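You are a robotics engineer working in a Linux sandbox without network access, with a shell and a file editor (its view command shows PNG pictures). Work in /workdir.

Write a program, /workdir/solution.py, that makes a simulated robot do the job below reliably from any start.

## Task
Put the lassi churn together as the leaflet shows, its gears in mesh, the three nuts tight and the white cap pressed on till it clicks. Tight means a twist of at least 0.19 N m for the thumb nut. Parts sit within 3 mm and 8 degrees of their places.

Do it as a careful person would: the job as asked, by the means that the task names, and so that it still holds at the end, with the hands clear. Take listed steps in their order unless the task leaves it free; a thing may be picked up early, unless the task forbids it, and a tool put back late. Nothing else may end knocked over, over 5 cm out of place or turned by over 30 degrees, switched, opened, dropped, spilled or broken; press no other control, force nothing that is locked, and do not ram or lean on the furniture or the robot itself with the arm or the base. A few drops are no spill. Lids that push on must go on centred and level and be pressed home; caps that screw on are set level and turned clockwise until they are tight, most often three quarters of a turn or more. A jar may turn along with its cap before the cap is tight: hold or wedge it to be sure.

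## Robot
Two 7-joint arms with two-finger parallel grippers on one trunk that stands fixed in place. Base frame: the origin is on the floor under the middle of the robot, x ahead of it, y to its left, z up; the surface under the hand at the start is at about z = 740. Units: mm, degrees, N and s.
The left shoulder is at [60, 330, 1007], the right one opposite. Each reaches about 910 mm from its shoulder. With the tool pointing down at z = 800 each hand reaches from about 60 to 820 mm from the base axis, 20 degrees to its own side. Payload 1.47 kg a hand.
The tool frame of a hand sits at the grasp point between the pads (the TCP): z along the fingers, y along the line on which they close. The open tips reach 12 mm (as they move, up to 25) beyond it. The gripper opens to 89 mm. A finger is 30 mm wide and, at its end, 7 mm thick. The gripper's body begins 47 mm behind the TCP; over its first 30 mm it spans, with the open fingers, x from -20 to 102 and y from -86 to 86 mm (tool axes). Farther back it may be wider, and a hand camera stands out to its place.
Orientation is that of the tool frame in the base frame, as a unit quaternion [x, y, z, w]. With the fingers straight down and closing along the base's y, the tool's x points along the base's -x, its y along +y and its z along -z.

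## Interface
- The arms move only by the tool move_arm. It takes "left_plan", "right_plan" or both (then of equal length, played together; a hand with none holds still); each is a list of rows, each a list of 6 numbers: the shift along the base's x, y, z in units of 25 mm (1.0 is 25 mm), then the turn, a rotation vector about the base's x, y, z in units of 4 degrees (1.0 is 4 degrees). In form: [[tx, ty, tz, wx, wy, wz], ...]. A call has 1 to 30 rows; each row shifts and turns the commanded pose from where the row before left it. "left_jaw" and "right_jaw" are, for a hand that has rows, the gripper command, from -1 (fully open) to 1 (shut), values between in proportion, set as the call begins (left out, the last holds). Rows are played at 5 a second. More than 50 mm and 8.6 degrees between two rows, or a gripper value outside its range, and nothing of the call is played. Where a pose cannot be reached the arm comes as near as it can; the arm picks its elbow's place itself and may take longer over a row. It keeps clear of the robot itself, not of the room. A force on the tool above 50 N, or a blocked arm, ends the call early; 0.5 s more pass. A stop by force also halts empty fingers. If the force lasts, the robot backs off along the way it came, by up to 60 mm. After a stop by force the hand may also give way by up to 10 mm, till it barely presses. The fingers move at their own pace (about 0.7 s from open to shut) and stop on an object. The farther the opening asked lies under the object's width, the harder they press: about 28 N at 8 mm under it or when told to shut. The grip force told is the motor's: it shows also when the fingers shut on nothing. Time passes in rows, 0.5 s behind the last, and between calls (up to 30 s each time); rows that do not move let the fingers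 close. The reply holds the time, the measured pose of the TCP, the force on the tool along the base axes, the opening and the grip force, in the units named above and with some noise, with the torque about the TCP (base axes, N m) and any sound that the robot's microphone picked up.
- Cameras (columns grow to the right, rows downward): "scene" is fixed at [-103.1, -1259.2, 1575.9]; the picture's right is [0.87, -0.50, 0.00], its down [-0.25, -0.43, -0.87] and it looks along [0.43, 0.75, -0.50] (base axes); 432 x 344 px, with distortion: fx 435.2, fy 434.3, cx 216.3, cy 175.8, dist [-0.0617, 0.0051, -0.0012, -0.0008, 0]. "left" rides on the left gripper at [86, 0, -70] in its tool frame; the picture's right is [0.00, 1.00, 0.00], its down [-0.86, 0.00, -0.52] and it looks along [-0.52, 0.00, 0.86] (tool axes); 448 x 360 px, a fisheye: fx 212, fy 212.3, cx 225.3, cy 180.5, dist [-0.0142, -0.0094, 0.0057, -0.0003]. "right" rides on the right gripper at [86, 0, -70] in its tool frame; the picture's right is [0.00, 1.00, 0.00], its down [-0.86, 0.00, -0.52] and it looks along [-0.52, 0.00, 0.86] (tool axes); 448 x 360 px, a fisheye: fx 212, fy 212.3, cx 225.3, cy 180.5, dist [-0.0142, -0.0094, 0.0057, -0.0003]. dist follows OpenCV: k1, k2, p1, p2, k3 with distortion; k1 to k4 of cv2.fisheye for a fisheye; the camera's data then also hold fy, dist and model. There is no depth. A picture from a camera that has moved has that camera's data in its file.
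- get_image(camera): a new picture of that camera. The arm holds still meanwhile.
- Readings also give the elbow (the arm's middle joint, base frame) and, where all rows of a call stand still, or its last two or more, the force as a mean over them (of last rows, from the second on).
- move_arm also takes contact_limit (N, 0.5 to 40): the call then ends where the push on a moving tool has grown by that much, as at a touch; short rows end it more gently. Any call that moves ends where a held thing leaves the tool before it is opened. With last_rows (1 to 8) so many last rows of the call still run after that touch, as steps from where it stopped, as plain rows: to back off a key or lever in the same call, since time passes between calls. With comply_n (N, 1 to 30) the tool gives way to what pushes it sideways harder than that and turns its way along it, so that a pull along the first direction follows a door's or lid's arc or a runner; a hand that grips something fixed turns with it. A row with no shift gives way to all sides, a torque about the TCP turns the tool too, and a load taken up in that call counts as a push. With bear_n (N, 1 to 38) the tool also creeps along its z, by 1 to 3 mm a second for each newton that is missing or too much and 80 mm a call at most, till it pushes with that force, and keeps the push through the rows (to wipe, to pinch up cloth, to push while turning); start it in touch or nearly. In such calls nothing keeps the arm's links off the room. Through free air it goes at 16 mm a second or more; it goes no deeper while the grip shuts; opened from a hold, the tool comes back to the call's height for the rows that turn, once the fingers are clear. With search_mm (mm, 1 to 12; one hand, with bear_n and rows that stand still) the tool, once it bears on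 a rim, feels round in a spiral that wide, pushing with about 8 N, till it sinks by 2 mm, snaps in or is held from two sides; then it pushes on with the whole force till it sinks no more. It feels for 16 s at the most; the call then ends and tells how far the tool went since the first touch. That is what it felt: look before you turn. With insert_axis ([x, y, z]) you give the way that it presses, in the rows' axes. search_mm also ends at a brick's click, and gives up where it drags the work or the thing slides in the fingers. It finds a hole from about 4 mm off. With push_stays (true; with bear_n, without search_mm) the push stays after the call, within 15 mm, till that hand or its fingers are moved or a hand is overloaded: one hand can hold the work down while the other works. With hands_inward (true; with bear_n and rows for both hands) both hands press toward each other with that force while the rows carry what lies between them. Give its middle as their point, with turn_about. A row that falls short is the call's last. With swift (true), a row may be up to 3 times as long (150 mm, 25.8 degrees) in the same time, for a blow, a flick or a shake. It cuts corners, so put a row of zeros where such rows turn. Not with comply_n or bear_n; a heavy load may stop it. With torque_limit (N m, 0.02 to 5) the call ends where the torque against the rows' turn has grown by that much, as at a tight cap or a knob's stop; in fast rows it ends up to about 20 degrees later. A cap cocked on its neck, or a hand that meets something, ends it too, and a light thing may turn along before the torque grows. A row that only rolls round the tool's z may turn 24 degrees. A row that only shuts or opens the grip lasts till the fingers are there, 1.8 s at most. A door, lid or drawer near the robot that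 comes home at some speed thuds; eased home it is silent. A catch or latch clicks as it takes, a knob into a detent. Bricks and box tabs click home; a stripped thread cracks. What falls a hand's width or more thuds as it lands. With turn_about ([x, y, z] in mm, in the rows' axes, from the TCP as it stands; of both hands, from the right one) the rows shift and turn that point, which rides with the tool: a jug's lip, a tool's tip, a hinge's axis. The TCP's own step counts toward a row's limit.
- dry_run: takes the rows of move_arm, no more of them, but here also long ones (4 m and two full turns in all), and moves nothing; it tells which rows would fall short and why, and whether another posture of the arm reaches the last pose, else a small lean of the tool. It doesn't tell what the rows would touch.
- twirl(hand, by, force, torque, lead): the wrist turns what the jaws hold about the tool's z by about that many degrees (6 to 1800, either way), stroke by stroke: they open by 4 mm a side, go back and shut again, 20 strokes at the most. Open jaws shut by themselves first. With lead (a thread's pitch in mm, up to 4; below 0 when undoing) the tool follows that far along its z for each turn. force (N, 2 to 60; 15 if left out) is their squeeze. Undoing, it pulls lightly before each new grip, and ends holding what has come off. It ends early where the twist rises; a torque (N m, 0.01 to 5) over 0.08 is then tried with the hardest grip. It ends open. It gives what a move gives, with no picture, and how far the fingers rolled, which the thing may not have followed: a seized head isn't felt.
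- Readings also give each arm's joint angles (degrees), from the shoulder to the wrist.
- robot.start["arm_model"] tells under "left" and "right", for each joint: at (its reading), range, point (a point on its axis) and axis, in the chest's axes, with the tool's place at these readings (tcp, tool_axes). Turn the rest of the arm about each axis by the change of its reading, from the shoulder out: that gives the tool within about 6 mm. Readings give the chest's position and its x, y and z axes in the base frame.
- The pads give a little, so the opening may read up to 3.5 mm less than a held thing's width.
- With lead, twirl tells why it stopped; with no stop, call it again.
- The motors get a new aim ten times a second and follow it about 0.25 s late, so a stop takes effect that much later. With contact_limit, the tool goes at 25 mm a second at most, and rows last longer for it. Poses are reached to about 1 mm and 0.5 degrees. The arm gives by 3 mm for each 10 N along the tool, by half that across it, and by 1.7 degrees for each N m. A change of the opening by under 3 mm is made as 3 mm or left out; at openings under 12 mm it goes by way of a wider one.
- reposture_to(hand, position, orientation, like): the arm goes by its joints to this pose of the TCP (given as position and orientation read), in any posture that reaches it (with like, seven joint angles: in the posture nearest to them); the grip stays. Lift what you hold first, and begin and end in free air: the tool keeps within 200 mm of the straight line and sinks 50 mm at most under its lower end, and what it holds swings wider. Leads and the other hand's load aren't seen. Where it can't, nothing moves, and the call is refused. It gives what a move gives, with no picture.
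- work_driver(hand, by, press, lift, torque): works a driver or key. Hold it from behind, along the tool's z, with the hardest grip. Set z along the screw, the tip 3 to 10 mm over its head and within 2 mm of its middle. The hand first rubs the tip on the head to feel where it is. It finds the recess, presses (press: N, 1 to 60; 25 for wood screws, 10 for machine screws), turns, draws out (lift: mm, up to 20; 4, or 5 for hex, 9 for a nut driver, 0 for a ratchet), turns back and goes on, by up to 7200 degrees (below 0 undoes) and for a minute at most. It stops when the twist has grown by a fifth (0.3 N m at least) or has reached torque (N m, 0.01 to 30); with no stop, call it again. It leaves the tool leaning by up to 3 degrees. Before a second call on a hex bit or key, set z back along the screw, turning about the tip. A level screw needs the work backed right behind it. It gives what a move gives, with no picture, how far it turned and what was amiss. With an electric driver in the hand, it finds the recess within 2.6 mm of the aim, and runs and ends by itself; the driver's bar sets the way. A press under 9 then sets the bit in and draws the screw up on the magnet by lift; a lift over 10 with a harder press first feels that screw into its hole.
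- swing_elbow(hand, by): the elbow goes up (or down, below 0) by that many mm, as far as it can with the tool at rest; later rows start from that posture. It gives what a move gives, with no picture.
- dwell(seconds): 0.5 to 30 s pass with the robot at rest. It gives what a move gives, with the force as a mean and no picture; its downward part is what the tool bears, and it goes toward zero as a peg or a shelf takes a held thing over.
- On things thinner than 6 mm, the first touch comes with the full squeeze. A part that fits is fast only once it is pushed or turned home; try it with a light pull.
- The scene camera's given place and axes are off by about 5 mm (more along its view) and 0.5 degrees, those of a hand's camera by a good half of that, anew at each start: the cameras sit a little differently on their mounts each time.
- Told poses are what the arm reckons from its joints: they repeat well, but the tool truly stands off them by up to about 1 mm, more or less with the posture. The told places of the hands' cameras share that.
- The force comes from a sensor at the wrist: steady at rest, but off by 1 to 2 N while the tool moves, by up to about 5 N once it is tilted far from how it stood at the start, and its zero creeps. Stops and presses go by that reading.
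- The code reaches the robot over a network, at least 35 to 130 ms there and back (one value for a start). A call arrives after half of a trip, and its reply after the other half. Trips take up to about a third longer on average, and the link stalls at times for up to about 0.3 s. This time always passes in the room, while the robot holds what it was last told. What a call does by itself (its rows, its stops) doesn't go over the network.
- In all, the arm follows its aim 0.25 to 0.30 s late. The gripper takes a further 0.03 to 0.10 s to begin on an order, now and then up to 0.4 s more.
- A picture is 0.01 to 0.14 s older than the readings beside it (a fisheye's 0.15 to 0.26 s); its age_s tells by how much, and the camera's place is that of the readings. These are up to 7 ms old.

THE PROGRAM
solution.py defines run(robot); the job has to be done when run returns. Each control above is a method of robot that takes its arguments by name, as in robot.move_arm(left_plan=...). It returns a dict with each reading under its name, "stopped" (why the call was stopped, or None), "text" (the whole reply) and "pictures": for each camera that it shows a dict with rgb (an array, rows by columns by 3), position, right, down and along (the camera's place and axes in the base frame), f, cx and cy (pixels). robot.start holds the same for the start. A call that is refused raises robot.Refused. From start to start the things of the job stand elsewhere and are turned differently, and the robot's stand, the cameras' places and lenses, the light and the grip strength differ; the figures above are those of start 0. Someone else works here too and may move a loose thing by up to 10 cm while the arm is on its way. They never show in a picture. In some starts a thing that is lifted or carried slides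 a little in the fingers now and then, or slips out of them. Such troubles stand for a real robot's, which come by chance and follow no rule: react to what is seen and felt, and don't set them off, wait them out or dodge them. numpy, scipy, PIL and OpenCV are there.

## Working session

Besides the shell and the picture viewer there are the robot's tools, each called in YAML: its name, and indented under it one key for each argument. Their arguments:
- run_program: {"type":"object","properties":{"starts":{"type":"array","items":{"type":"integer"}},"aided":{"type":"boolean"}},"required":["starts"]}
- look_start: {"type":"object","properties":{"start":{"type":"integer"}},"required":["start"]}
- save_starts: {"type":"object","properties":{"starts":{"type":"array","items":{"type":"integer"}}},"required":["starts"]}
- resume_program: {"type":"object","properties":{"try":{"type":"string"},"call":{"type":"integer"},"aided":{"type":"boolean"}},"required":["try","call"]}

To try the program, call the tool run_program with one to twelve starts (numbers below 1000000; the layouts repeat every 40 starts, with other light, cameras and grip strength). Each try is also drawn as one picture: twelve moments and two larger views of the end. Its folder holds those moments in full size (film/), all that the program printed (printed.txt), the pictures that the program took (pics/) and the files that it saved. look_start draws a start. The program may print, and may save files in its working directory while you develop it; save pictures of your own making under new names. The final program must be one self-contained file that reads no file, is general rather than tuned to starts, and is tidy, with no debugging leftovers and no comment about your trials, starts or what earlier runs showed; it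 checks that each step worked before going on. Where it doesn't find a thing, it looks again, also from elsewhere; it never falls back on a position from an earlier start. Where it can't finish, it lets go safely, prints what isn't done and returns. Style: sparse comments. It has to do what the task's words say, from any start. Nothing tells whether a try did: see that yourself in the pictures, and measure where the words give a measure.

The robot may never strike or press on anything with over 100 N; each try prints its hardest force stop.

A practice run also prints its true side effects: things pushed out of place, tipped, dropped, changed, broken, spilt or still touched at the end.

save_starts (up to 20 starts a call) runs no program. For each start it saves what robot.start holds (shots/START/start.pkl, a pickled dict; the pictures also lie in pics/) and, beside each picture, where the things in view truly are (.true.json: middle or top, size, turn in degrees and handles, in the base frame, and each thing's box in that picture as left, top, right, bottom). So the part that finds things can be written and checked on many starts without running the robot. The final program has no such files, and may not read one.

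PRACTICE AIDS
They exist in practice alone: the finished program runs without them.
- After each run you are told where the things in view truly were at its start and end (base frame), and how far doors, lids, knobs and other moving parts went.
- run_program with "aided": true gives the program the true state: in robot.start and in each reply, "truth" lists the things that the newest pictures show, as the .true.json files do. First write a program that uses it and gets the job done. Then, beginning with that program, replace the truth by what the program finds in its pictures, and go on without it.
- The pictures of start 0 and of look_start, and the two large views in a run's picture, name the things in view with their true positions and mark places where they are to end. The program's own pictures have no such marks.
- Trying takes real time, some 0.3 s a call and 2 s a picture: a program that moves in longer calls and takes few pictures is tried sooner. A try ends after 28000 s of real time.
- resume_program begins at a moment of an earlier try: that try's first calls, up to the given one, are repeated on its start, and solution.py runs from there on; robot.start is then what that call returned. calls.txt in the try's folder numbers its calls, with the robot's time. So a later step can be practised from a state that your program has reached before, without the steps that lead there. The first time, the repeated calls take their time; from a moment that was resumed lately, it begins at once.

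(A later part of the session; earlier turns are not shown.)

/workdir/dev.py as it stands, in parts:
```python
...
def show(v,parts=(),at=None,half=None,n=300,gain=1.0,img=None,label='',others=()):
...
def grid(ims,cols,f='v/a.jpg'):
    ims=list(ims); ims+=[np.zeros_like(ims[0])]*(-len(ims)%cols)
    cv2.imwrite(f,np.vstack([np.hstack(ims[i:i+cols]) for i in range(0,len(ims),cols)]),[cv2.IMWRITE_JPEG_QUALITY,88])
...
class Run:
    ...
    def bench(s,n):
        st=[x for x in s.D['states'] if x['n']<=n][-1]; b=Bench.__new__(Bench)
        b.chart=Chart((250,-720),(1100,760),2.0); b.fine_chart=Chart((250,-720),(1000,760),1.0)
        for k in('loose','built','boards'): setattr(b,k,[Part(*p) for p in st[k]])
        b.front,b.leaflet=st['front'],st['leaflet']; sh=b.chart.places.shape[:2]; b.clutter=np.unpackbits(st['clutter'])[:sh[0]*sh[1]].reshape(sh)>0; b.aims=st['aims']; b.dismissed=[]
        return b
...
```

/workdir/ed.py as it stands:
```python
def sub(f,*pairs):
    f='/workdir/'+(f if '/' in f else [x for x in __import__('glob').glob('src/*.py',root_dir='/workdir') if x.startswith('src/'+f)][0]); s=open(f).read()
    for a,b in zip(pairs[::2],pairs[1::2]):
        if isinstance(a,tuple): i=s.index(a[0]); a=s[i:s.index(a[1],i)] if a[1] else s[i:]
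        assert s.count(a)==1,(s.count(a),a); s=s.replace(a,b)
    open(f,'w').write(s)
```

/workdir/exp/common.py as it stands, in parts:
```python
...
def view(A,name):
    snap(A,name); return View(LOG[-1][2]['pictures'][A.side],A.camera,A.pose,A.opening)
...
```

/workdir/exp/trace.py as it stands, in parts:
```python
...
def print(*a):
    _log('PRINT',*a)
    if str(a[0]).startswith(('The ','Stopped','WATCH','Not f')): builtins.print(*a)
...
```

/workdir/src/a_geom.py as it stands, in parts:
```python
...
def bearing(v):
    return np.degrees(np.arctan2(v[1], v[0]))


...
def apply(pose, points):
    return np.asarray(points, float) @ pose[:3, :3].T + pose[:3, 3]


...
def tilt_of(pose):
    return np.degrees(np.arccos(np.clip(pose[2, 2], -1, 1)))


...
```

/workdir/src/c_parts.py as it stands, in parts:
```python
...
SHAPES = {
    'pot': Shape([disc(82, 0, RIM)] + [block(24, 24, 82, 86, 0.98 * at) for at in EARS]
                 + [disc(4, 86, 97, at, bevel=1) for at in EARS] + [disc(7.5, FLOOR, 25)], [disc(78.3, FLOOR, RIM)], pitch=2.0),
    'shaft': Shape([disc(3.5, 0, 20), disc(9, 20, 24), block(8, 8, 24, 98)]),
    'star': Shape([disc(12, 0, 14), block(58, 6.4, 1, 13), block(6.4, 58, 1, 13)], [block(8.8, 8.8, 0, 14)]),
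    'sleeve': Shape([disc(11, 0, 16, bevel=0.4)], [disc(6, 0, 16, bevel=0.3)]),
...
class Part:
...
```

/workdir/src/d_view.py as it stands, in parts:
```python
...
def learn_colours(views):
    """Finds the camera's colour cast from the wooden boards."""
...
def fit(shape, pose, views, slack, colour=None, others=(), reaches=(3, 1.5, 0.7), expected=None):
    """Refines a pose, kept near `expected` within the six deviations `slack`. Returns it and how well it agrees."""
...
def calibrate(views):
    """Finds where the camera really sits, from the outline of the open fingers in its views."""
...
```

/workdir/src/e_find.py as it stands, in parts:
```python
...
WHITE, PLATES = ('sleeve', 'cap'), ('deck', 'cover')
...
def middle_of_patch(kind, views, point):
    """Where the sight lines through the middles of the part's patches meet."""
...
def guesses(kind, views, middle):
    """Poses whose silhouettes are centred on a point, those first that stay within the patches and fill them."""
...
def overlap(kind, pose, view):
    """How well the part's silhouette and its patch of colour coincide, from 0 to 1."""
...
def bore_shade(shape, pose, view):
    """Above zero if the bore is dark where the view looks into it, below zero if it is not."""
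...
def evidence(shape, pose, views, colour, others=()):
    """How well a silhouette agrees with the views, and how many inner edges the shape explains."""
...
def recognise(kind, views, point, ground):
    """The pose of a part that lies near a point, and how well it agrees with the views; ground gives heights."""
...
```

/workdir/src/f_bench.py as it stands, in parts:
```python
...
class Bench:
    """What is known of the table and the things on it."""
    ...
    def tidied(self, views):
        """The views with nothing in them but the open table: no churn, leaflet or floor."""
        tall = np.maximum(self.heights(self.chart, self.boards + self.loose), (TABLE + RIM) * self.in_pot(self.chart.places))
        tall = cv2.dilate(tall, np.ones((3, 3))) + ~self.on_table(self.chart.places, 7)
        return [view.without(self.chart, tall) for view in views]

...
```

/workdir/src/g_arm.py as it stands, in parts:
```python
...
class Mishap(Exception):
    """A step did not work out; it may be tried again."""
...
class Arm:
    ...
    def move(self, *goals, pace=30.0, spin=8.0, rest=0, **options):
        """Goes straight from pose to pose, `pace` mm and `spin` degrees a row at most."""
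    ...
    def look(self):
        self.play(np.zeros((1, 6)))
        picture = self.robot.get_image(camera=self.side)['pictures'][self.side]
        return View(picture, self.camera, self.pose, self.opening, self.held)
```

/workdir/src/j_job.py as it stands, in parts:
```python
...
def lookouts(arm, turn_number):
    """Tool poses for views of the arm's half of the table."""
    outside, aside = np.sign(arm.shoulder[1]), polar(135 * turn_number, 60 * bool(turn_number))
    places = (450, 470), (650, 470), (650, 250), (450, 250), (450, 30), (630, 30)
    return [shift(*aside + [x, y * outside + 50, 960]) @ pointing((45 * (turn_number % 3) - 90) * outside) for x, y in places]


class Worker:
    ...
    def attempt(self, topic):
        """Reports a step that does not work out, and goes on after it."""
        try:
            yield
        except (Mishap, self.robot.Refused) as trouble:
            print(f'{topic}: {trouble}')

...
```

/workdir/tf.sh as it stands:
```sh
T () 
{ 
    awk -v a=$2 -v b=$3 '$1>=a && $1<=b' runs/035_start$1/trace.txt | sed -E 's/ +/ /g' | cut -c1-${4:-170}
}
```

```bash
cd /workdir && cat > t_tmp.py <<'E'
from dev import *
R=Run('35:184')
B=R.bench(950); views=B.tidied(R[[952,955]])
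kind='cap'; shape=SHAPES[kind]
pose,score=recognise(kind,views,np.array([560,-330,758.]),B.ground); print(pose[:3,3],tilt_of(pose),score)
middle=middle_of_patch(kind,views,np.array([560,-330,758.])); print(middle)
poses=guesses(kind,views,middle); print([int(tilt_of(p)) for p in poses[:50]])
def sc(pose):
    filled=np.mean([overlap(kind,pose,v) for v in views]); e=evidence(shape,pose,views,None); sh=np.mean([bore_shade(shape,pose,v) for v in views])
    return e,filled,sh,e*np.sqrt(shape.girth/11)+min(filled,.42)+.2*min(sh,.4)-.22
print(sc(pose))
out=[]
for p in poses:
    if abs(tilt_of(p)-90)<1:
        q,_=fit(shape,p,views,(4,4,4,15,15,15),None,reaches=(2.5,1.2)); q,_=fit(shape,q,views,(4,4,4,15,15,15),None,reaches=(1.2,.6))
        out.append((sc(q)[3],q)); print(int(bearing(p[:3,2])),int(bearing(q[:3,2])),int(tilt_of(q)),np.round(sc(q),2),apply(q,shape.cloud)[:,2].min().round(1))
q=max(out,key=lambda t:t[0])[1]
grid([show(v,[Part(kind,x)],half=18,n=240) for x in (pose,q) for v in R[[952,955,960]]],3)
E
python t_tmp.py; cat cases.py | head -40; cat t_rec.py both.sh
```

```text
[ 554.9  -335.51  752.86] 13.70369488219242 0.6995073732226157
[ 556.1  -334.14  761.73]
[118, 90, 117, 149, 90, 118, 150, 58, 118, 90, 90, 90, 118, 90, 90, 90, 118, 118, 36, 36, 118, 58, 58, 149, 118, 58, 36, 90, 118, 36, 150, 18, 58, 58, 150, 149, 18, 90, 36, 149, 150, 90, 58, 89, 117, 150, 58, 36, 149, 117]
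(0.551822723088405, np.float32(0.7483728), np.float64(0.0), np.float64(0.6995073732226157))
-90 -93 75 [0.48 0.74 0.01 0.64] 747.8
102 98 100 [0.45 0.74 0.   0.6 ] 748.4
-114 -94 80 [ 0.45  0.73 -0.    0.61] 748.4
6 9 79 [0.49 0.68 0.   0.64] 746.2
-18 -14 99 [ 0.45  0.73 -0.05  0.59] 749.1
78 80 82 [0.48 0.67 0.   0.63] 749.1
-42 -44 91 [ 0.4   0.7  -0.22  0.51] 746.7
-66 -73 78 [ 0.44  0.74 -0.03  0.6 ] 747.8
149 152 89 [ 0.39  0.72 -0.27  0.5 ] 750.0
29 17 86 [0.43 0.69 0.   0.59] 747.1
126 105 103 [0.44 0.75 0.   0.6 ] 748.4
53 68 104 [0.43 0.72 0.   0.59] 749.1
-138 -136 87 [ 0.35  0.68 -0.69  0.38] 749.5
174 178 86 [ 0.47  0.69 -0.5   0.52] 748.8
-162 -171 87 [ 0.39  0.68 -0.5   0.45] 752.2
from dev import *
import re,os
def cases(pattern='runs/0[2-9]?_start*'):
    out=[]
    for d in sorted(glob.glob(pattern)):
        if not os.path.exists(d+'/dbg.pkl'): continue
        R=None; k=0
        for l in open(d+'/trace.txt'):
            m=re.match(r' *(\d+) +\d+ +recognise => (.*?) \[([\d, ]+)\] \[(.*?)\] y(\S+) t(\S+) s(\S+) ERR\[(.*?)\] y(\S+) T(\d+)',l)
            if m:
                R=R or Run(d); n=int(m[1]); kind=m[2]; p=np.array(m[4].split(),float); err=np.array(m[8].split(),float)
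                f=[f for f in R.fits if f[0]==n and f[1]==kind and np.allclose(f[2][:3,3],p,atol=.06)]
                if not f: continue
                mid=apply(f[0][2],SHAPES[kind].middle)
                out.append(dict(R=R,d=d[5:].replace('_start',':'),n=n,kind=kind,views=f[0][3],pose=f[0][2],s=float(m[7]),err=err,true=mid-err,T=int(m[10]),t=float(m[6]),yaw=float(m[5])-float(m[9])))
    return out
if __name__=='__main__':
    C=cases(); print(len(C))
    for c in C:
        if np.linalg.norm(c['err'])<15 and (abs(c['t']-c['T'])>6 and abs(180-c['t']-c['T'])>6 or c['s']<.7 or np.linalg.norm(c['err'])>3): print(c['d'],c['n'],c['kind'],c['s'],c['err'],c['t'],c['T'])
    for k in PAINT:
        s=[c['s'] for c in C if c['kind']==k and np.linalg.norm(c['err'])<5]
        if s: print(k,len(s),np.percentile(s,[0,10,50]))
from cases import *
import dev
C=[c for c in cases() if np.linalg.norm(c['err'])<15]
C=[c for k,c in enumerate(C) if c['T']>3 or k%7==0]
seen={}; D=[]
for c in C:
    key=(c['d'],c['kind'],tuple((c['true']/10).round()),c['T']//10); seen[key]=seen.get(key,0)+1
    if seen[key]<=(5 if c['T']!=180 else 1): D.append(c)
ims=[]; t0=time.time(); n=0; E=[]
for c in D[int(sys.argv[1])::2]:
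    R,kind=c['R'],c['kind']; vs=R[c['views']]; B=R.bench(c['n'])
    p,s=recognise(kind,vs,c['true']+[3,-3,0],B.ground); err=np.linalg.norm(apply(p,SHAPES[kind].middle)-c['true']); t=tilt_of(p); n+=1
    dy=wrap(yaw_of(p)-c['yaw'],{180:90}.get(PERIOD[kind],PERIOD[kind])) if kind in PERIOD and c['T']<60 else 0
    dt=min(abs(t-c['T']),abs(180-t-c['T']) if kind in REVERSIBLE else 999); E.append((err,dt,s))
    if dt>4 or err>2.8 or abs(dy)>4 or s<.8:
        print(f"{c['d']} {c['n']} {kind} {t:.0f}/{c['T']} e{err:.1f} y{dy:.0f} s{s:.2f} (was {c['t']:.0f} s{c['s']})")
        ims+=[show(v,[Part(kind,p)],n=170,gain=1.3,label=f"{c['d']} {t:.0f}/{c['T']}") for v in vs]
    R.cache.clear()
print(n,'cases',round((time.time()-t0)/n,1),'s each',np.median(E,axis=0))
pickle.dump(ims,open(f'/tmp/ims{sys.argv[1]}.pkl','wb'))
export OMP_NUM_THREADS=1 OPENBLAS_NUM_THREADS=1; rm -f v/a.jpg /tmp/ims?.pkl; timeout 560 python3 $1 0 & timeout 560 python3 $1 1; wait
python3 -c "
exec(open('dev.py').read())
a=sum((pickle.load(open(f'/tmp/ims{i}.pkl','rb')) for i in (0,1)),[]); grid(a[:80],1400//a[0].shape[1])"
```

View /workdir/v/a.jpg

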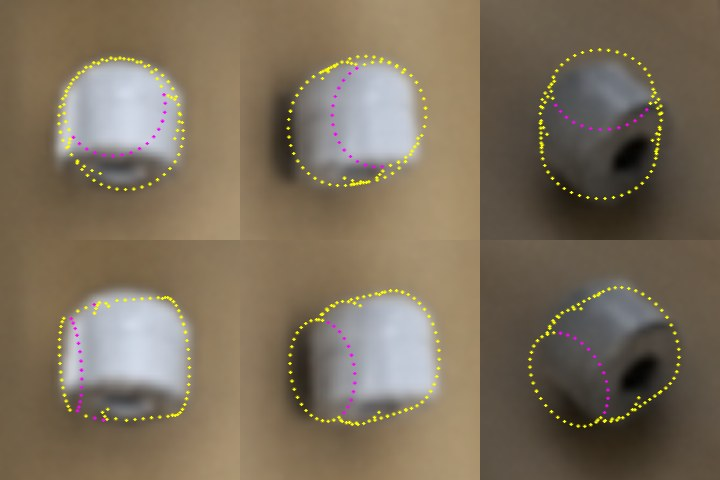

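```bash
cd /workdir && . ./tf.sh; T 178 560 625 170 | head -40; echo; T 213 480 520 170 | head -24; echo; T 185 325 350 170; grep -h -B1 "slipped" runs/02[5-9]*/trace.txt runs/031*/trace.txt | grep -v '^--' | sed -E 's/ +/ /g' | cut -c1-140
```

```text
 562 934 refit => cover [562] d[ 0.5 -0.2 -0.1 -0.1 0. -0. ] s0.39
 562 934 see_through ======== nut real 1600
 570 943 recognise => nut [567, 570] [555.6 -28.3 750. ] y-2.7 t0.0 s1.23
 570 943 locate => nut real 1611
 570 943 take left nut [555.6 -28.3 778.9] h87 t0 skew -0 hold [-0. -0. 28.9] h90 t0 w24.5 o40.5
 574 949 refit => nut [574] d[ 0.2 -0.9 -0. 0. -0. 0. ] s0.44 ov0.77
 576 952 lower => 0.7 at [555.6 -29. 779.6] h87 t0 F[-0.3 -1.6 -0.3]
 577 954 take => w24.9 F[-0.3 -1.5 -0.2] grip 27.7
 579 954 refit => HELD nut [579] d[-0.4 1.4 -0. 0. -0. 0. ] s0.46
 581 958 > move_arm {} stopped in row 4 (left hand): the held thing left the tool
 582 960 PRINT nut: the nut slipped out of the fingers
 591 970 recognise => nut [587, 591] [575.1 -9.2 750. ] y0.3 t0.0 s0.10
 603 998 recognise => nut [599, 603] [515.8 -26.3 764. ] y-178.1 t180.0 s1.41
 603 998 recognise => nut [599, 603] [483.2 -5.3 747.3] y5.7 t58.3 s1.25
 603 998 locate => nut real 1668
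 603 998 take right nut [500.9 -21.6 776.7] h162 t60 skew -0 hold [-15.1 -4. -12.7] h15 t120 w24.5 o40.5
 608 1010 refit => nut [608] d[ 1.2 0.2 0. -0. -0. -0. ] s0.57 ov0.82
 610 1013 lower => 0.3 at [502.5 -20.8 777. ] h163 t60 F[-0.4 0.2 0. ]
 611 1014 take => w24.4 F[-0.4 0.2 0. ] grip 27.5
 613 1015 refit => HELD nut [613] d[-0. -0.7 -0. -0. 0. -0. ] s0.54
 614 1017 set_down [568. -96. 764.8] y167.4 t90.0 tool [580.7 -95.5 780.5] h-178 t30
 617 1026 lower => 0.2 at [580.6 -95.3 780.7] h-178 t30 F[0.4 0.3 0.3]

 490 764 recognise => nut [487, 490] [ 425.6 -291.2 750. ] y-0.3 t0.0 s1.24
 490 764 locate => nut real 1446
 490 764 take right nut [ 425.6 -291.2 778.9] h90 t0 skew -0 hold [-0. -0. 28.9] h90 t0 w24.5 o40.5
 494 770 refit => nut [494] d[ 0.3 -0.5 -0. 0. -0. -0.1] s0.62 ov0.89
 496 773 lower => -0.2 at [ 425.6 -291.8 778.7] h90 t0 F[ 0.3 0.4 -0.7]
 497 774 take => w24.4 F[ 0.5 0.4 -0.3] grip 20.4
 499 775 refit => HELD nut [499] d[-0.4 -0.1 -0. 0. 0. 0. ] s0.62
 500 777 > move_arm {} stopped in row 4 (right hand): the held thing left the tool
 501 778 PRINT nut: the nut slipped out of the fingers
 508 785 recognise => nut [505, 508] [ 426.9 -291.3 750. ] y-8.9 t0.0 s1.23
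 508 785 locate => nut real 1471
 508 785 take right nut [ 426.9 -291.3 778.9] h81 t0 skew 0 hold [-0. -0. 28.9] h90 t0 w24.5 o40.5
 512 792 refit => nut [512] d[-0. -0.3 -0. 0. 0. -0.1] s0.62 ov0.86
 514 794 lower => -0.2 at [ 426.8 -291.8 778.7] h81 t0 F[ 0.4 0.4 -0.6]
 515 796 take => w24.8 F[ 0.6 0.4 -0.5] grip 20.6
 517 797 refit => HELD nut [517] d[-0.3 -0.3 -0. 0. -0. 0. ] s0.58

 325 557 recognise => middle gear [322, 325] [ 541.1 -201.9 750. ] y9.3 t0.0 s1.22
 325 557 locate => middle gear real 1055
 325 557 take right middle gear [ 541.1 -201.9 776.3] h174 t0 skew 0 hold [ 0. -0. 26.3] h165 t0 w40.4 o56.4
 329 569 refit => middle gear [329] d[-0.9 -0.1 -0. 0. -0. -0.1] s0.50 ov0.89
 331 572 lower => 0.1 at [ 540.5 -202.1 776.4] h174 t0 F[-0.1 0.1 0. ]
 332 574 take => w39.9 F[-0.2 0.2 0. ] grip 27.8
 334 574 refit => HELD middle gear [334] d[-0.5 -0.8 -0. 0. 0. -0. ] s0.45
 342 584 refit => deck [339, 342] d[ 0.7 -0.2 0.5 0.1 -0. -0.1] s0.58
 342 584 refit => small gear [339, 342] d[-0.2 -0.4 0. -0. -0. 0.4] s0.52 ov0.75
 342 584 PRINT middle gear: the middle gear has slid in the fingers
 342 584 set_down [ 548. -210. 749.9] y-12.1 t0.0 tool [ 548. -210. 776.3] h153 t0
 346 595 lower => 0.1 at [ 547.4 -209.7 776.4] h153 t0 F[ 0.1 0.2 -0.1]
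 625 989 > move_arm {} stopped in row 4 (right hand): the held thing left the tool
 625 989 PRINT nut: the nut slipped out of the fingers
 284 441 > move_arm {} heard: thud | stopped in row 7 (right hand): the held thing left the tool
 284 441 PRINT middle gear: the middle gear slipped out of the fingers
 351 533 set_down [ 554. -252. 749.8] y88.4 t0.0 tool [ 554. -252. 786.8] h-137 t0
 354 539 PRINT large gear: the large gear slipped out of the fingers
 160 279 > move_arm {} stopped in row 4 (right hand): the held thing left the tool
 160 279 PRINT sleeve: the sleeve slipped out of the fingers
 215 355 > move_arm {} stopped in row 4 (right hand): the held thing left the tool
 215 355 PRINT star: the star slipped out of the fingers
 306 494 > move_arm {} stopped in row 4 (left hand): the held thing left the tool
 306 494 PRINT deck: the deck slipped out of the fingers
 334 551 > move_arm {} stopped in row 4 (left hand): the held thing left the tool
 334 551 PRINT deck: the deck slipped out of the fingers
 902 1480 > move_arm {} stopped in row 3 (right hand): the held thing left the tool
 902 1480 PRINT nut: the nut slipped out of the fingers
 276 438 refit => HELD small gear [276] d[ 1. 0. 0. 0. 0. -0.3] s0.41 ERR[-0.3 3.2 0.8] y-4.1 T30
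 283 451 PRINT small gear: the small gear slipped out of the fingers
 761 1222 > move_arm {} heard: thud | stopped in row 10 (right hand): the held thing left the tool
 762 1223 PRINT nut: the nut slipped out of the fingers
 236 366 > move_arm {} stopped in row 9 (left hand): the held thing left the tool
 237 368 PRINT deck: the deck slipped out of the fingers
 536 803 > move_arm {} stopped in row 3 (left hand): the held thing left the tool
 537 805 PRINT cover: the cover slipped out of the fingers
 588 881 > move_arm {} stopped in row 4 (left hand): the held thing left the tool
 589 883 PRINT nut: the nut slipped out of the fingers
 124 220 > move_arm {} heard: thud | stopped in row 20 (right hand): the held thing left the tool
 125 223 PRINT star: the star slipped out of the fingers
 669 1060 > move_arm {} stopped in row 4 (right hand): the held thing left the tool
 670 1062 PRINT nut: the nut slipped out of the fingers
 61 111 > move_arm {} stopped in row 4 (right hand): the held thing left the tool
 62 113 PRINT shaft: the shaft slipped out of the fingers
 456 667 > move_arm {} stopped in row 3 (right hand): the held thing left the tool
 457 669 PRINT spacer: the spacer slipped out of the fingers
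```

```bash
cd /workdir && cat src/d_view.py | head -330
```

```text
# ---------------------------------------------------------------- the hand's shape

# Stretches of an open finger's outline as its camera sees it: from, to, outward.
FINGER_OUTLINE = [((-14, 44.3, -30), (-14, 44.3, 5), (0, -1, 0)), ((-10, 44.5, 10.6), (10, 44.5, 10.6), (0, 0, 1.5)),
                  ((15, 47.5, 10.9), (15, 51, 10.9), (0, 0, 1.4)), ((15, 52.2, 0), (15, 52.2, 8), (0, 1, 0))]


def tip_reach(opening):
    """How far the finger tips stand beyond the TCP."""
    return np.sqrt(55.0 ** 2 - (opening / 2 - 9) ** 2) - 30.0


def finger_boxes(opening):
    tip, inner = tip_reach(opening), opening / 2
    boxes = []
    for thick, start, end in (8, tip - 10, tip), (11, tip - 26, tip - 10), (15, tip - 42, tip - 26), (30, -47, tip - 42):
        boxes.append(((-15, inner, start), (15, inner + thick, end)))
        boxes.append(((-15, -inner - thick, start), (15, -inner, end)))
    return np.array(boxes, float)


def body_boxes(opening):
    """The fingers' links, the body, the wrist, and the camera with its arm and its plug."""
    half = 56 + 0.35 * opening
    return np.array([((-8, -half, -77), (8, -16, -33)), ((-8, 16, -77), (8, half, -33)), ((-23, -55, -77), (28, 55, -47)),
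                     ((-36, -55, -150), (38, 55, -77)), ((-48, -48, -290), (48, 48, -150)), ((68, -22, -95), (104, 22, -58)),
                     ((38, -12, -135), (85, 12, -85)), ((-66, -25, -130), (-36, 25, -82))], float)


def screening_boxes(opening):
    """What of the hand may stand in its camera's view."""
    return np.r_[finger_boxes(opening), body_boxes(opening)[:3] + [[-11, 0, 0], [11, 0, 0]]]


# ---------------------------------------------------------------- pictures

TABLE, BOARD = 740.0, 750.0
# Mean and spread of lightness, warmth and redness, all measured from the table's own.
COLOURS = {
    'table': ((0, 0, 0), (0.17, 0.04, 0.014)), 'wood': ((-0.15, 0.53, 0), (0.2, 0.08, 0.02)),
    'white': ((0.2, 0.04, 0.04), (0.25, 0.05, 0.015)), 'cream': ((0.15, 0.11, 0.03), (0.22, 0.035, 0.014)),
    'steel': ((-0.35, 0, 0.025), (0.25, 0.05, 0.018)), 'black': ((-1.3, 0.12, 0.04), (0.35, 0.16, 0.04)),
    'brown': ((-0.65, 0.68, 0.1), (0.35, 0.13, 0.03)), 'orange': ((-0.6, 1.25, 0.09), (0.4, 0.25, 0.07)),
    'brass': ((-0.6, 1.1, -0.23), (0.5, 0.28, 0.1)), 'red': ((-0.6, 0.85, 0.58), (0.4, 0.25, 0.2)),
    'green': ((-0.6, -0.1, -0.6), (0.4, 0.17, 0.22)), 'blue': ((-0.6, -0.85, 0), (0.4, 0.3, 0.07)),
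    'blend': ((-0.2, 0.27, 0.005), (0.3, 0.12, 0.025)), 'glass': ((-0.15, -0.08, 0.025), (0.22, 0.05, 0.018)),
}


def shades(rgb):
    r, g, b = np.moveaxis(np.log(cv2.GaussianBlur(rgb, (0, 0), 0.6) + 6), 2, 0)
    return np.dstack([(r + g + b) / 3, 0.905 * r - 0.015 * g - 0.89 * b, 0.66 * r - 1.12 * g + 0.46 * b])


def likeness(values, mean, spread):
    return (1 + np.square((values - np.float32(mean)) / np.float32(spread)).sum(axis=-1) / 12) ** -7.5


class Camera:
    """What is learnt about one camera: how it really sits on its mount, and its colour cast."""

    def __init__(self):
        self.mount = np.eye(4)
        self.cast = np.zeros(3, np.float32)


class View:
    """One fisheye picture, taken with the hand at pose `hand`, its fingers `opening` apart and perhaps a part in them."""

    def __init__(self, picture, camera, hand, opening, held=None):
        self.camera, self.hand, self.opening, self.held = camera, hand, opening, held
        self.told = shift(*picture['position'])
        axes = np.array([picture['right'], picture['down'], picture['along']]).T
        self.told[:3, :3] = Rotation.from_matrix(axes).as_matrix()
        self.focal = np.array([picture['f'], picture['fy']])
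        self.centre = np.array([picture['cx'], picture['cy']])
        self.lens = np.r_[picture['dist'][3::-1], 1.0]
        self.rgb = cv2.GaussianBlur(np.asarray(picture['rgb'], np.float32), (0, 0), 0.6)
        r, g, b = np.moveaxis(np.log(self.rgb + 40), 2, 0)
        self.tones = np.dstack([(r + g + b) / 3, r - g, (r + g) / 2 - b])

    @property
    def pose(self):
        return self.told @ self.camera.mount

    def moved(self, hand, opening, held=None):
        """This view as if the hand stood elsewhere."""
        view = copy.copy(self)
        view.told, view.hand, view.opening, view.held = hand @ inverse(self.hand) @ self.told, hand, opening, held
        return view

    def without(self, chart, heights):
        """This view with all blanked out that rises over the table on a chart of heights."""
        view, size, eye = copy.copy(self), self.clear.shape[::-1], self.pose[:3, 3]
        ends = self.on_plane(np.dstack(np.meshgrid(*[np.arange(0.5, count, 2) for count in size])), TABLE)
        free = [chart.at(heights, ends + share * (eye - ends)) <= TABLE + share * (eye[2] - TABLE) for share in np.linspace(0, 0.7, 16)]
        view.masks, view.clear = self.masks, self.clear * cv2.resize(np.float32(np.all(free, axis=0)), size)
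        return view

    def to_pixels(self, local):
        side = np.hypot(local[..., 0], local[..., 1]) + 1e-9
        angle = np.minimum(np.arctan2(side, local[..., 2]), 1.6)
        return local[..., :2] * (angle * np.polyval(self.lens, angle ** 2) / side)[..., None] * self.focal + self.centre

    def project(self, points):
        return self.to_pixels(apply(inverse(self.pose), points))

    def rays(self, pixels):
        flat = (np.asarray(pixels, float) - self.centre) / self.focal
        angle = seen = np.linalg.norm(flat, axis=-1, keepdims=True) + 1e-9
        for _ in range(5):
            angle = seen / np.polyval(self.lens, angle ** 2)
        return np.concatenate([flat / seen * np.sin(angle), np.cos(angle)], axis=-1) @ self.pose[:3, :3].T

    def on_plane(self, pixels, z):
        eye, rays = self.pose[:3, 3], self.rays(pixels)
        return eye + rays * (z - eye[2]) / np.minimum(rays[..., 2:], -1e-3)

    def clear(self):
        """1 where the picture shows the room, 0 where it shows the hand or nothing."""
        clear = np.zeros(self.rgb.shape[:2], np.float32)
        cv2.circle(clear[2:-2, 2:-2], np.int32(self.centre - 2), int(1.03 * self.focal[0]), 1, -1)
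        lattice = np.array(list(itertools.product(np.linspace(0, 1, 5), repeat=3)))
        for low, high in screening_boxes(self.opening):
            cv2.fillConvexPoly(clear, cv2.convexHull(np.int32(self.project(apply(self.hand, low + lattice * (high - low))))), 0)
        if self.held:
            cv2.fillConvexPoly(clear, cv2.convexHull(np.int32(self.project(apply(self.hand @ self.held.pose, self.held.shape.hull)))), 0)
        return cv2.erode(clear, np.ones((5, 5)))

    def masks(self):
        """For each colour, how likely each pixel is to have it."""
        values = shades(self.rgb) - self.camera.cast
        table, wood = (likeness(values[..., 1:], *np.array(COLOURS[c])[:, 1:]) * self.clear for c in ('table', 'wood'))
        light = values[..., 0] + 0.15 * (wood > table)
        usual = np.median(light[self.clear > 0])
        weight = (table + wood) * (light > usual - 0.7)
        excess, total = (cv2.GaussianBlur(np.float32(a), (0, 0), 14) for a in (weight * (light - usual), weight))
        values[..., 0] -= usual + excess / (total + 0.03)
        odds = {name: likeness(values, mean, spread) / np.float32(np.prod(spread) ** 0.7) for name, (mean, spread) in COLOURS.items()}
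        total = sum(odds.values()) + 1e-9
        return {name: value / total for name, value in odds.items()}

    def creases(self):
        """For eight directions, how near each pixel lies to an edge that runs that way."""
        down, right = np.gradient(self.tones, axis=(0, 1))
        layers = []
        for x, y, _ in polar(np.arange(0, 180, 22.5)):
            across, along = (np.linalg.norm(slope, axis=2) for slope in (x * down - y * right, x * right + y * down))
            beside = np.maximum(*[ndimage.shift(across, (side * x, -side * y), order=1) for side in (-1, 1)])
            crest = (across >= beside) * (across > 2 * along) * across ** 2 / (across ** 2 + 0.025 ** 2)
            layers.append(np.minimum(3 * cv2.GaussianBlur(crest * self.clear, (0, 0), 1.2), 1))
        return np.array(layers, np.float32)

    def mask(self, colour):
        return sum(self.masks[name] for name in colour.split())

    def shows(self, points, others=(), margin=1.0):
        """Which points are in the picture and hidden neither by the hand nor by the other parts."""
        pixels = self.project(points)
        seen = (pixels > 3).all(axis=1) & (pixels < np.array(self.rgb.shape[1::-1]) - 4).all(axis=1)
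        seen &= np.linalg.norm((pixels - self.centre) / self.focal, axis=1) < 1.03
        to_hand = inverse(self.hand)
        eye = apply(to_hand, self.pose[:3, 3])
        rays = apply(to_hand, points) - eye
        for low, high in screening_boxes(self.opening):
            near, far = box_span(eye, rays, low - margin, high + margin)
            seen &= (near > far) | (near > 1) | (far < 0)
        if self.held:
            others = [*others, Part(self.held.kind, self.hand @ self.held.pose)]
        for other in others:
            back = inverse(other.pose)
            seen[seen] = ~other.shape.hit(apply(back, self.pose[:3, 3]), apply(back, points[seen]))
        return seen


def sample(image, pixels):
    return cv2.remap(image, pixels.astype(np.float32), None, cv2.INTER_CUBIC, borderMode=cv2.BORDER_REPLICATE)


def learn_colours(views):
    """Finds the camera's colour cast from the wooden boards."""
    values = np.vstack([shades(v.rgb)[v.clear > 0][::7, 1:] for v in views]) - COLOURS['wood'][0][1:]
    cast = np.array([0.0, -0.05])
    for width in 0.2, 0.12, 0.1, 0.1:
        cast = np.median(np.vstack([values[np.linalg.norm(values - cast, axis=1) < width], cast]), axis=0)
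    views[0].camera.cast[1:] = cast


class Chart:
    """A level grid of square cells, onto which pictures are laid."""

    def __init__(self, low, high, cell):
        self.low, self.cell = np.array(low[:2], float), cell
        self.places = np.dstack(np.mgrid[low[0]:high[0]:cell, low[1]:high[1]:cell]).astype(float)

    def at(self, layer, points):
        index = np.clip(np.int32((points[..., :2] - self.low) / self.cell + 0.5), 0, np.array(layer.shape[:2]) - 1)
        return layer[index[..., 0], index[..., 1]]

    def holds(self, point, margin):
        return box_distance(point[:2], self.low, self.places[-1, -1]) < -margin

    def lay(self, views, z, images):
        """The mean of the views' images on the plane at height z, and how well each cell is seen."""
        points = lifted(self.places.reshape(-1, 2), z).reshape(*self.places.shape[:2], 3)
        total, weights = 0, 1e-6
        for view in views:
            pixels, sight = np.float32(view.project(points)), unit(view.pose[:3, 3] - points)[..., 2]
            weight = cv2.remap(view.clear, pixels, None, cv2.INTER_NEAREST) * np.float32(np.maximum(sight - 0.35, 0) ** 2)
            total = total + weight * np.array([cv2.remap(image, pixels, None, cv2.INTER_LINEAR) for image in images(view)])
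            weights = weights + weight
        return total / weights, weights


# ---------------------------------------------------------------- fitting models to pictures

class Outline:
    """The edges of a shape that one view can see, to be matched with those in its picture."""

    def __init__(self, shape, pose, view, colour=None, others=()):
        points, directions, sides = shape.edges(apply(inverse(pose), view.pose[:3, 3]))
        seen = view.shows(apply(pose, points), others)
        self.points, self.directions, self.sides = points[seen], directions[seen], sides[seen]
        self.share = seen.mean() if len(seen) else 0.0
        self.view = view
        self.mask = view.mask(colour) if colour else None

    def match(self, pose, reach):
        """Looks across each edge for the picture's edge, `reach` mm to either side."""
        view = self.view
        to_camera = inverse(view.pose) @ pose
        local = apply(to_camera, self.points)
        pixels = view.to_pixels(local)
        along = unit(view.to_pixels(apply(to_camera, self.points + 0.1 * self.directions)) - pixels)
        self.normals = along[:, ::-1] * [-1, 1]
        self.spread = max(1.0, reach * view.focal[0] / np.linalg.norm(local, axis=1).mean())
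        offsets = np.arange(-np.ceil(4 * self.spread) - 2, np.ceil(4 * self.spread) + 2.5) / 2
        grid = pixels[:, None] + offsets[:, None] * self.normals[:, None]
        profile = (sample(view.tones, grid - 0.6 * along[:, None]) + sample(view.tones, grid + 0.6 * along[:, None])) / 2
        slope = np.linalg.norm(profile[:, 2:] - profile[:, :-2], axis=2)
        merit = slope ** 2 / (slope ** 2 + 0.03 ** 2) * (0.6 + 0.4 * slope / (slope + 0.1))
        if self.mask is not None:
            step = 1.5 * self.sides[:, None, None] * self.normals[:, None]
            drop = np.clip(sample(self.mask, grid - step) - sample(self.mask, grid + step), -0.2, 0.8)
            merit *= np.where(self.sides[:, None] == 0, 0.7, 0.3 + drop[:, 1:-1])
        before, here, after = slope[:, :-2], slope[:, 1:-1], slope[:, 2:]
        peak = (here >= before) & (here > after)
        place = offsets[2:-2] + 0.25 * (after - before) / np.maximum(2 * here - before - after, 1e-6) * peak
        merit = merit[:, 1:-1] * peak
        best = np.arange(len(pixels)), np.argmax(merit * np.exp(-0.5 * (place / self.spread) ** 2), axis=1)
        self.merit = merit[best]
        self.targets = pixels + place[best][:, None] * self.normals

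    def misses(self, pose):
        return ((self.targets - self.view.project(apply(pose, self.points))) * self.normals).sum(axis=1)

    def equations(self, pose):
        """Weighted misses, and their slopes for nudges of the part and of the camera on its mount."""
        view, camera = self.view, self.view.pose
        world = apply(pose, self.points)
        local = apply(inverse(camera), world)
        pixels = view.to_pixels(local[:, None] + np.r_[np.zeros((1, 3)), 0.01 * np.eye(3)])
        miss = ((self.targets - pixels[:, 0]) * self.normals).sum(axis=1)
        slope = ((pixels[:, 1:] - pixels[:, :1]) * self.normals[:, None]).sum(axis=2) / 0.01
        in_world = slope @ camera[:3, :3].T
        weight = np.sqrt(self.merit / (1 + (miss / (0.7 * self.spread)) ** 2)) / self.spread
        slopes = np.c_[in_world, np.radians(np.cross(world - pose[:3, 3], in_world)), -slope, -np.radians(np.cross(local, slope))]
        return slopes * weight[:, None], miss * weight

    def agreement(self, pose):
        self.match(pose, 0.5)
        return self.merit * np.exp(-0.5 * (self.misses(pose) / (0.8 * self.spread)) ** 2)


def fit(shape, pose, views, slack, colour=None, others=(), reaches=(3, 1.5, 0.7), expected=None):
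    """Refines a pose, kept near `expected` within the six deviations `slack`. Returns it and how well it agrees."""
    expected = pose if expected is None else expected
    stiffness = np.diag(1 / np.square(slack))
    outlines = []
    for reach in reaches:
        outlines = [o for o in (Outline(shape, pose, v, colour, others) for v in views) if len(o.points) > 10]
        for _ in range(3):
            normal, pull = stiffness.copy(), stiffness @ between(pose, expected)
            for outline in outlines:
                outline.match(pose, reach)
                slopes, miss = outline.equations(pose)
                normal += slopes[:, :6].T @ slopes[:, :6]
                pull += slopes[:, :6].T @ miss
            pose = nudged(pose, np.linalg.solve(normal, pull))
    return pose, float(np.concatenate([o.agreement(pose) for o in outlines]).mean()) if outlines else 0.0


def calibrate(views):
    """Finds where the camera really sits, from the outline of the open fingers in its views."""
    view, light = views[0], np.median([v.tones[..., 0] for v in views], axis=0)
    points = np.vstack([np.linspace(a, b, 12) for a, b, _ in FINGER_OUTLINE])
    outward = np.repeat([out for _, _, out in FINGER_OUTLINE], 12, axis=0)
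    points, outward = (np.r_[a, a * [1, -1, 1]] for a in (points, outward))
    offset = np.zeros(3)
    for step, width in (2.5, 3), (0.8, 1.5), (0.25, 0.7), (0.08, 0.6):
        trials = offset + step * np.array(list(itertools.product(range(-4, 5), repeat=3)))
        beside, within = (sample(light, view.to_pixels(apply(inverse(view.told) @ view.hand, points + s * outward) - trials[:, None]))
                          for s in (width, -width))
        offset = trials[np.argmax((beside - within).mean(axis=1))]
    view.camera.mount = shift(*offset)
```

```bash
cd /workdir && sed -n 218,400p src/e_find.py; grep -n '#' src/b_shape.py; awk 'length>140' src/*.py | wc -l
```

```text
    for view in views:
        outline = Outline(shape, typical, view, None, others)
        points, directions = outline.points[::3], outline.directions[::3]
        run = view.project(apply(typical, points + directions)) - view.project(apply(typical, points))
        pixels = view.project(places[:, None] + apply(pose, np.r_[shape.bulk[:10], points]))
        x, y = np.moveaxis(np.int32(np.clip(pixels + 0.5, 0, np.array(view.rgb.shape[1::-1]) - 1)), 2, 0)
        edges = view.creases[np.int32(np.round(bearing(run.T) / 22.5)) % 8, y[:, 10:], x[:, 10:]].sum(axis=1)
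        total += edges * (1 - view.masks['wood'][y[:, :10], x[:, :10]].mean(axis=1))
        count += len(points) / np.sqrt(outline.share + 1e-3)
    return total / count


def tiled(places, size):
    tiles = np.floor(places[:, :2] / size) @ [1, 1j]
    return [places[tiles == number] for number in np.unique(tiles)]


def find_shaft(views, places, others):
    """Finds the shaft, lying or standing on one of these places, by its edges; returns its pose and how well it agrees."""
    shape, found, trials = SHAPES['shaft'], [], [(np.eye(4), 0.0)]
    poses = [turn(), turn(z=45)] + [turn(z=yaw) @ turn(y=LYING_SHAFT) for yaw in range(0, 180, 6)]
    poses = [shift(*-apply(pose, shape.middle)[:2], -apply(pose, shape.hull)[:, 2].min()) @ pose for pose in poses]
    for tile in tiled(places, 50):
        near = facing(views, tile.mean(axis=0), 3)
        for pose in poses:
            scores = edge_scores(shape, pose, tile, near, others)
            found.append((scores.max(), tile[np.argmax(scores)], pose, near))
    for _, place, pose, near in sorted(found, key=lambda entry: -entry[0])[:24]:
        for yaw, slide in itertools.product((0, 180), (-8, 0, 8)):
            trial, _ = fit(shape, shift(*place) @ turn(z=yaw) @ pose @ shift(z=slide), near, (4, 4, 1, 1.5, 1.5, 5), None, others)
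            bulk = apply(trial, shape.bulk[:60])
            grey = [(view.shows(bulk, others) * sample(view.mask(GREY), view.project(bulk[None]))).mean() for view in near]
            trials.append((trial, evidence(shape, trial, near, None, others) * np.clip(sum(sorted(grey)[-2:]) / 1.2, 0, 1)))
    return best_of(trials)


def find_fallen(part, views, places, support, others):
    """Finds by its edges a part that has come to rest over one of these places, on things whose heights `support` gives."""
    def set_on(places, attitude):
        attitude = shift(*-apply(attitude, shape.middle)) @ attitude
        feet = apply(attitude, shape.cloud[::1 + len(shape.cloud) // 200])
        return lifted(places, (support(places[:, None] + feet[:, :2]) - feet[:, 2]).max(axis=1)), attitude

    def settled(pose, slack):
        for reaches in (5, 2.5) if shape.radius > 40 else (2.5,), (2.5, 1.2, 0.7):
            pose, _ = fit(shape, pose, views, slack, None, others, reaches)
        return pose, likelihood(part.kind, pose, views, others)

    shape, found = part.shape, [(1.0, part.pose)] * part.sure
    for attitude, tile in itertools.product(attitudes(part.kind), tiled(places, max(50, 1.5 * shape.radius))):
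        middles, attitude = set_on(tile, attitude)
        scores = edge_scores(shape, attitude, middles, views, others[:part.kind not in PLATES])
        found.append((scores.max(), shift(*middles[np.argmax(scores)]) @ attitude))
    pose, score = best_of(settled(pose, (5, 5, 4, 8, 8, 8)) for _, pose in sorted(found, key=lambda entry: -entry[0])[:40])
    (middle,), attitude = set_on(apply(pose, shape.middle)[None, :2], level(pose))
    upright, agreement = settled(shift(*middle) @ attitude, (5, 5, 0.3, 0.1, 0.1, 8))
    return (upright, agreement) if agreement > 0.85 * score else (pose, score)


def likelihood(kind, pose, views, others):
    """How well a pose agrees with the views, marked down where little of the part shows or its colour is wrong."""
    shape, marks = SHAPES[kind], []
    bulk = apply(pose, shape.bulk[:60])
    for view in views:
        outline, shown = Outline(shape, pose, view, None, others), view.shows(bulk, others)
        if len(outline.points) > 10:
            tinted = (shown * sample(view.mask(TINT.get(kind, GREY)), view.project(bulk[None]))).sum() / (shown.sum() + 1)
            marks.append(outline.agreement(pose).mean() * min(shown.mean() / 0.7, 1) * min(0.3 + 2 * tinted, 1))
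    return sum(sorted(marks)[-2:]) / 2


def find_plate(kind, chart, views, allowed, z):
    """The pose of the deck or the cover, and how well it agrees with the views."""
    def looks(view):
        return [view.mask(PAINT[kind])] if kind == 'deck' else [view.mask('glass steel white'), view.mask('glass steel white blend')]

    shape, trials = SHAPES[kind], []
    for layer in np.float32(chart.lay(views, z, looks)[0] * allowed(chart.places)):
        starts = [stencil(chart, layer, shape.solids[0].outline, np.arange(first, first + 60, 5))[0] for first in range(0, 360, 60)]
        for _, start in sorted(starts, key=lambda found: -found[0])[:3]:
            near = facing(views, apply(start, z * UP), 3)
            pose, _ = fit(shape, shift(z=z) @ start, near, (6, 6, 5, 5, 5, 5), PAINT.get(kind), reaches=(7, 4, 2))
            trials.append(fit(shape, pose, near, (4, 4, 4, 5, 5, 3), reaches=(3, 1.5, 0.7)))
    return best_of(trials)


def turned_by_ears(pose, views, turns):
    """The pot's pose, turned by one of the turns if its ears show clearly better there."""
    def support(angle):
        trial = pose @ turn(z=angle)
        outlines = [o for o in (Outline(SHAPES['pot'], trial, view) for view in views) if len(o.points) > 10]
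        return sum((o.agreement(trial) - 0.2)[abs(o.points[:, 0]) > 84].sum() for o in outlines) + 5 * (angle == 0)

    return pose @ turn(z=max(turns, key=support))


def find_pot(chart, views, allowed):
    """The pose of the open pot, and how well it agrees with the views."""
    shape, slack = SHAPES['pot'], (8, 8, 0.5, 0.1, 0.1, 5)

    def edginess(view):
        slope = np.hypot(*np.gradient(view.tones[..., 0]))
        return [slope / (slope + 0.03), view.mask('steel glass black')]

    (edges, steel), _ = chart.lay(views, TABLE + RIM, edginess)
    radius = np.hypot(*np.mgrid[-48:49, -48:49]) * chart.cell
    rim, beside, within = (zone / zone.sum() for zone in (abs(radius - 80) < 3, abs(abs(radius - 80) - 10) < 4, radius < 76))
    scores = cv2.filter2D(edges, -1, rim - beside) + 0.15 * cv2.filter2D(steel, -1, within) - ~allowed(chart.places)
    pose = shift(*chart.places[np.unravel_index(np.argmax(scores), scores.shape)], TABLE)
    views = facing(views, apply(pose, RIM * UP), 3)
    pose, _ = fit(shape, pose, views, slack, reaches=(6, 3, 1.5))
    pose, score = fit(shape, turned_by_ears(pose, views, range(180)), views, slack, reaches=(1.5, 0.7))
    return shift(*pose[:2, 3], TABLE) @ turn(z=yaw_of(pose)), score


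def find_boards(chart, views):
    (layer,), _ = chart.lay(views, BOARD, lambda view: [view.mask('wood')])
    found = stencil(chart, layer, block(322, 288, 0, 0).outline, np.arange(-20, 21, 2.0), 2, border=15)
    boards = []
    for kind, (_, pose) in zip(('gear board', 'deck board'), sorted(found, key=lambda f: f[1][1, 3])):
        pose = shift(z=BOARD) @ pose
        pose, _ = fit(SHAPES[kind], pose, facing(views, pose[:3, 3], 4), (5, 5, 0.1, 0.01, 0.01, 2), 'wood', reaches=(5, 2))
        boards.append(Part(kind, pose))
    return boards


def facing(views, point, count):
    """The views that show a point best."""
    def merit(view):
        eye = view.pose[:3, 3]
        return view.shows(point + polar(np.arange(0, 360, 45), 40)).mean() * (eye[2] - point[2]) / np.linalg.norm(eye - point) ** 3
    return sorted(views, key=merit)[::-1][:count]


1:# ---------------------------------------------------------------- solid models
9:        self.flare = flare  # how much wider it looks at its foot and at its top
10:        self.plain = plain  # has the part's own colour
53:        self.rounded = rounded  # the heights of shoulders that show only in silhouette
8
```

```bash
cd /workdir && cat > t_tmp.py <<'E'
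from ed import sub
sub('j_',
"""        except (Mishap, self.robot.Refused) as trouble:""",
"""        except (Mishap, self.robot.Refused, ValueError, IndexError, cv2.error) as trouble:""",
"""        views = []
        for arm in self.arms:
            for goal in lookouts(arm, 0):
                arm.move(goal, pace=45, opening=89)
                views.append(arm.look())
            arm.move(arm.rest, pace=45)
            own = [view for view in views if view.camera is arm.camera]
            calibrate(own)
            learn_colours(own)
        self.bench = Bench(views)
""",
"""        for turn_number in range(3):
            with self.attempt('First look'):
                self.bench = Bench([view for arm in self.arms for view in self.look_over(arm, turn_number)])
                return
        raise Mishap('the things on the table are not to be made out')

    @staticmethod
    def look_over(arm, turn_number):
        \"\"\"Views of the arm's half of the table from high above; they also serve to calibrate its camera.\"\"\"
        views = []
        for goal in lookouts(arm, turn_number):
            arm.move(goal, pace=45, opening=89)
            views.append(arm.look())
        arm.move(arm.rest, pace=45)
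        calibrate(views)
        learn_colours(views)
        return views
""",
"""        if not -4.5 < arm.opening - grip.width < 3:""",
"""        if not -4.5 < arm.opening - grip.width < (1.5 if part.kind in WHITE else 3):""")
E
python t_tmp.py; awk 'length>136 {print FILENAME": "$0}' src/*.py; cat exp/trace.py | head -60
```

```text
src/base0.py:         s.p=np.array(o[k+'_position'],float); s.R=Rot.from_quat(o[k+'_orientation']); s.f=np.array(o[k+'_contact_force']); s.w=o[k+'_gripper_width']; s.q=o[k+'_joint angles']
src/base1.py:         s.at=np.array(m['at']); s.pt=np.array(m['point'])+C; s.ax=np.array(m['axis']); s.tcp=np.array(m['tcp'])+C; s.ta=Rot.from_matrix(np.array(m['tool_axes']).T).as_matrix(); s.lim=np.array(m['range']); s.sg=1 if side=='right' else -1
src/base1.py:         s.p=np.array(o[k+'_position'],float); s.R=Rot.from_quat(o[k+'_orientation']).as_matrix(); s.f=np.array(o[k+'_contact_force']); s.m=np.array(o[k+'_moment']); s.w=o[k+'_gripper_width']; s.g=o[k+'_grip_force']; s.q=np.array(o[k+'_joint angles'])
src/c_parts.py:     'crank': Shape([disc(10.1, 0, 12), block(68, 13.5, 8, 12, KNOB / 2), disc(8.3, 8, 12, KNOB), disc(6.8, 12, 25, KNOB, flare=(0, 2.9)),
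src/d_view.py:             cv2.fillConvexPoly(clear, cv2.convexHull(np.int32(self.project(apply(self.hand @ self.held.pose, self.held.shape.hull)))), 0)
src/f_bench.py:             pose, there = (self.seek_fallen if fallen else self.measure_shaft if part.kind == 'shaft' else self.measure_plate)(part, views)
src/f_bench.py:         places = [place for place in places[free] if apart(place, point) < reach and all(apart(place, other) > 12 for other in self.dismissed)]
src/f_bench.py:             pose, score = best_of(fit(base.shape, pose @ turn(z=yaw), views, slack, None, others, (2.5, 1, 0.5)) for yaw in range(-12, 13, 4))
src/f_bench.py:         return within & (points[..., 0] > self.front + from_edge) & (self.leaflet_distance(points) > 4) & ~self.chart.at(self.clutter, points)
src/h_grip.py:         return np.vstack([self.middle @ turn(z=heading) @ poses for heading in self.headings]), np.tile(merits[keep], len(self.headings))
src/j_job.py:             if not arm.move(tool, pace=pace, contact_limit=force) or min(before - arm.pose[2, 3], arm.pose[2, 3] - tool[2, 3] - 1) < 1.5:
src/j_job.py:                     plan = plan_fitting(part, room, arm, choice, self.entry(kind), 4 if kind in REVERSIBLE else -5 if kind == 'shaft' else 0)
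src/j_job.py:         fitter = min(self.arms, key=lambda arm: apart(arm.shoulder, part.middle) + 1e3 * (apart(arm.shoulder, seats[0][:3, 3]) > REACH + 10))


# ---- dev tracing (never in the final program)
import builtins,pickle,time,traceback
np.set_printoptions(precision=1,suppress=True,linewidth=200)
_S=dict(t=0,n=0,truth={},depth=0,views=[],t0=time.time(),job=None)
def _log(*a):
    with open('trace.txt','a') as f: builtins.print(f"{_S['n']:4d} {_S['t']:5.0f} "+' '*_S['depth'],*a,file=f)
def print(*a):
    _log('PRINT',*a)
    if str(a[0]).startswith(('The ','Stopped','WATCH','Not f')): builtins.print(*a)
def _p(p): return f"{p[:3,3]} y{yaw_of(p):.1f} t{tilt_of(p):.1f}"
def _h(p): return f"{p[:3,3]} h{heading_of(p):.0f} t{180-tilt_of(p):.0f}"
_KIND=lambda n:{'gear deck':'deck','gear cover':'cover'}.get(n,n if n.endswith('gear') else n.split()[-1])
def _err(kind,pose):
    m=SHAPES[kind].middle.copy()
    if kind=='deck': m[2]=10
    m=apply(pose,m); c=[t for t in _S['truth'] if _KIND(t['name'])==kind]
    if not c: return ''
    t=min(c,key=lambda t:np.linalg.norm(m-t['centre']))
    return f" ERR{m-t['centre']} y{wrap(yaw_of(pose)-t['yaw'],min(PERIOD[kind],90) if kind in TEETH else PERIOD.get(kind,1e-3)):.1f} T{t['tilt']}"
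class _Robot:
    def __init__(s,r): s.r=r; s.start=r.start; s.Refused=r.Refused
    def __getattr__(s,name):
        def call(**k):
            try: o=getattr(s.r,name)(**k)
            except s.Refused as e: _log('REFUSED',name,e); raise
            _S['o']=o if 'time_s' in o and name!='get_image' else _S.get('o'); _S['n']+=1; _S['t']=o.get('time_s',_S['t'])
            if name=='get_image' and 'truth' in o: _S['truth']=o['truth']
            x=' | '.join(l for l in o['text'].split('\n') if l.strip() and not l.startswith(('left_','right_','chest','time_s','left joints','right joints','stops so far')))
            x=x.replace('the force on the tool changed by as much as was asked','touch').replace("; the commanded pose now lies on the row's line, as far along as the tool got",'').replace('; the commanded pose is now the measured one','')
            if x and name!='get_image' and not x.endswith('hand): touch') or 'heard' in x: _log('  >',name,{a:b for a,b in k.items() if not a.endswith('plan') and name!='reposture_to'},x[:300])
            return o
        return call
def _wrap(cls,name,before=None,after=None):
    g=globals() if cls is None else None; f=g[name] if g else getattr(cls,name)
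    def w(*a,**k):
        if before and (x:=before(*a,**k)): _log(name,x)
        _S['depth']+=1
        try: r=f(*a,**k)
        finally: _S['depth']-=1
        if after: _log(name,'=>',after(r,*a,**k))
        return r
    if g: g[name]=w
    else: setattr(cls,name,w)
_read=Arm.read
def _read2(s,r):
    s.force=np.array(r[s.side+'_contact_force']); return _read(s,r)
Arm.read=_read2
_look=Arm.look
def _look2(s):
    v=_look(s); v.n=_S['n']; _S['views'].append((v.n,s.side,v.hand,v.opening,v.held and (v.held.kind,v.held.pose))); return v
Arm.look=_look2
_ns=lambda vs:[getattr(v,'n',0) for v in vs]
_F=[]
def _fit(kind,pose,views): _F.append((_S['n'],kind,pose,_ns(views),bool(views) and np.allclose(views[0].hand,np.eye(4)))); return ''
def _save():
    j=_S['job']; pickle.dump(dict(views=_S['views'],fits=_F,cams={a.side:(a.camera.mount,a.camera.cast) for a in j.arms},states=_S.get('states')),open('dbg.pkl','wb'))
def _state(s,kind):
    b=s.bench; pk=lambda L:[(p.kind,p.pose,p.sure) for p in L]
```

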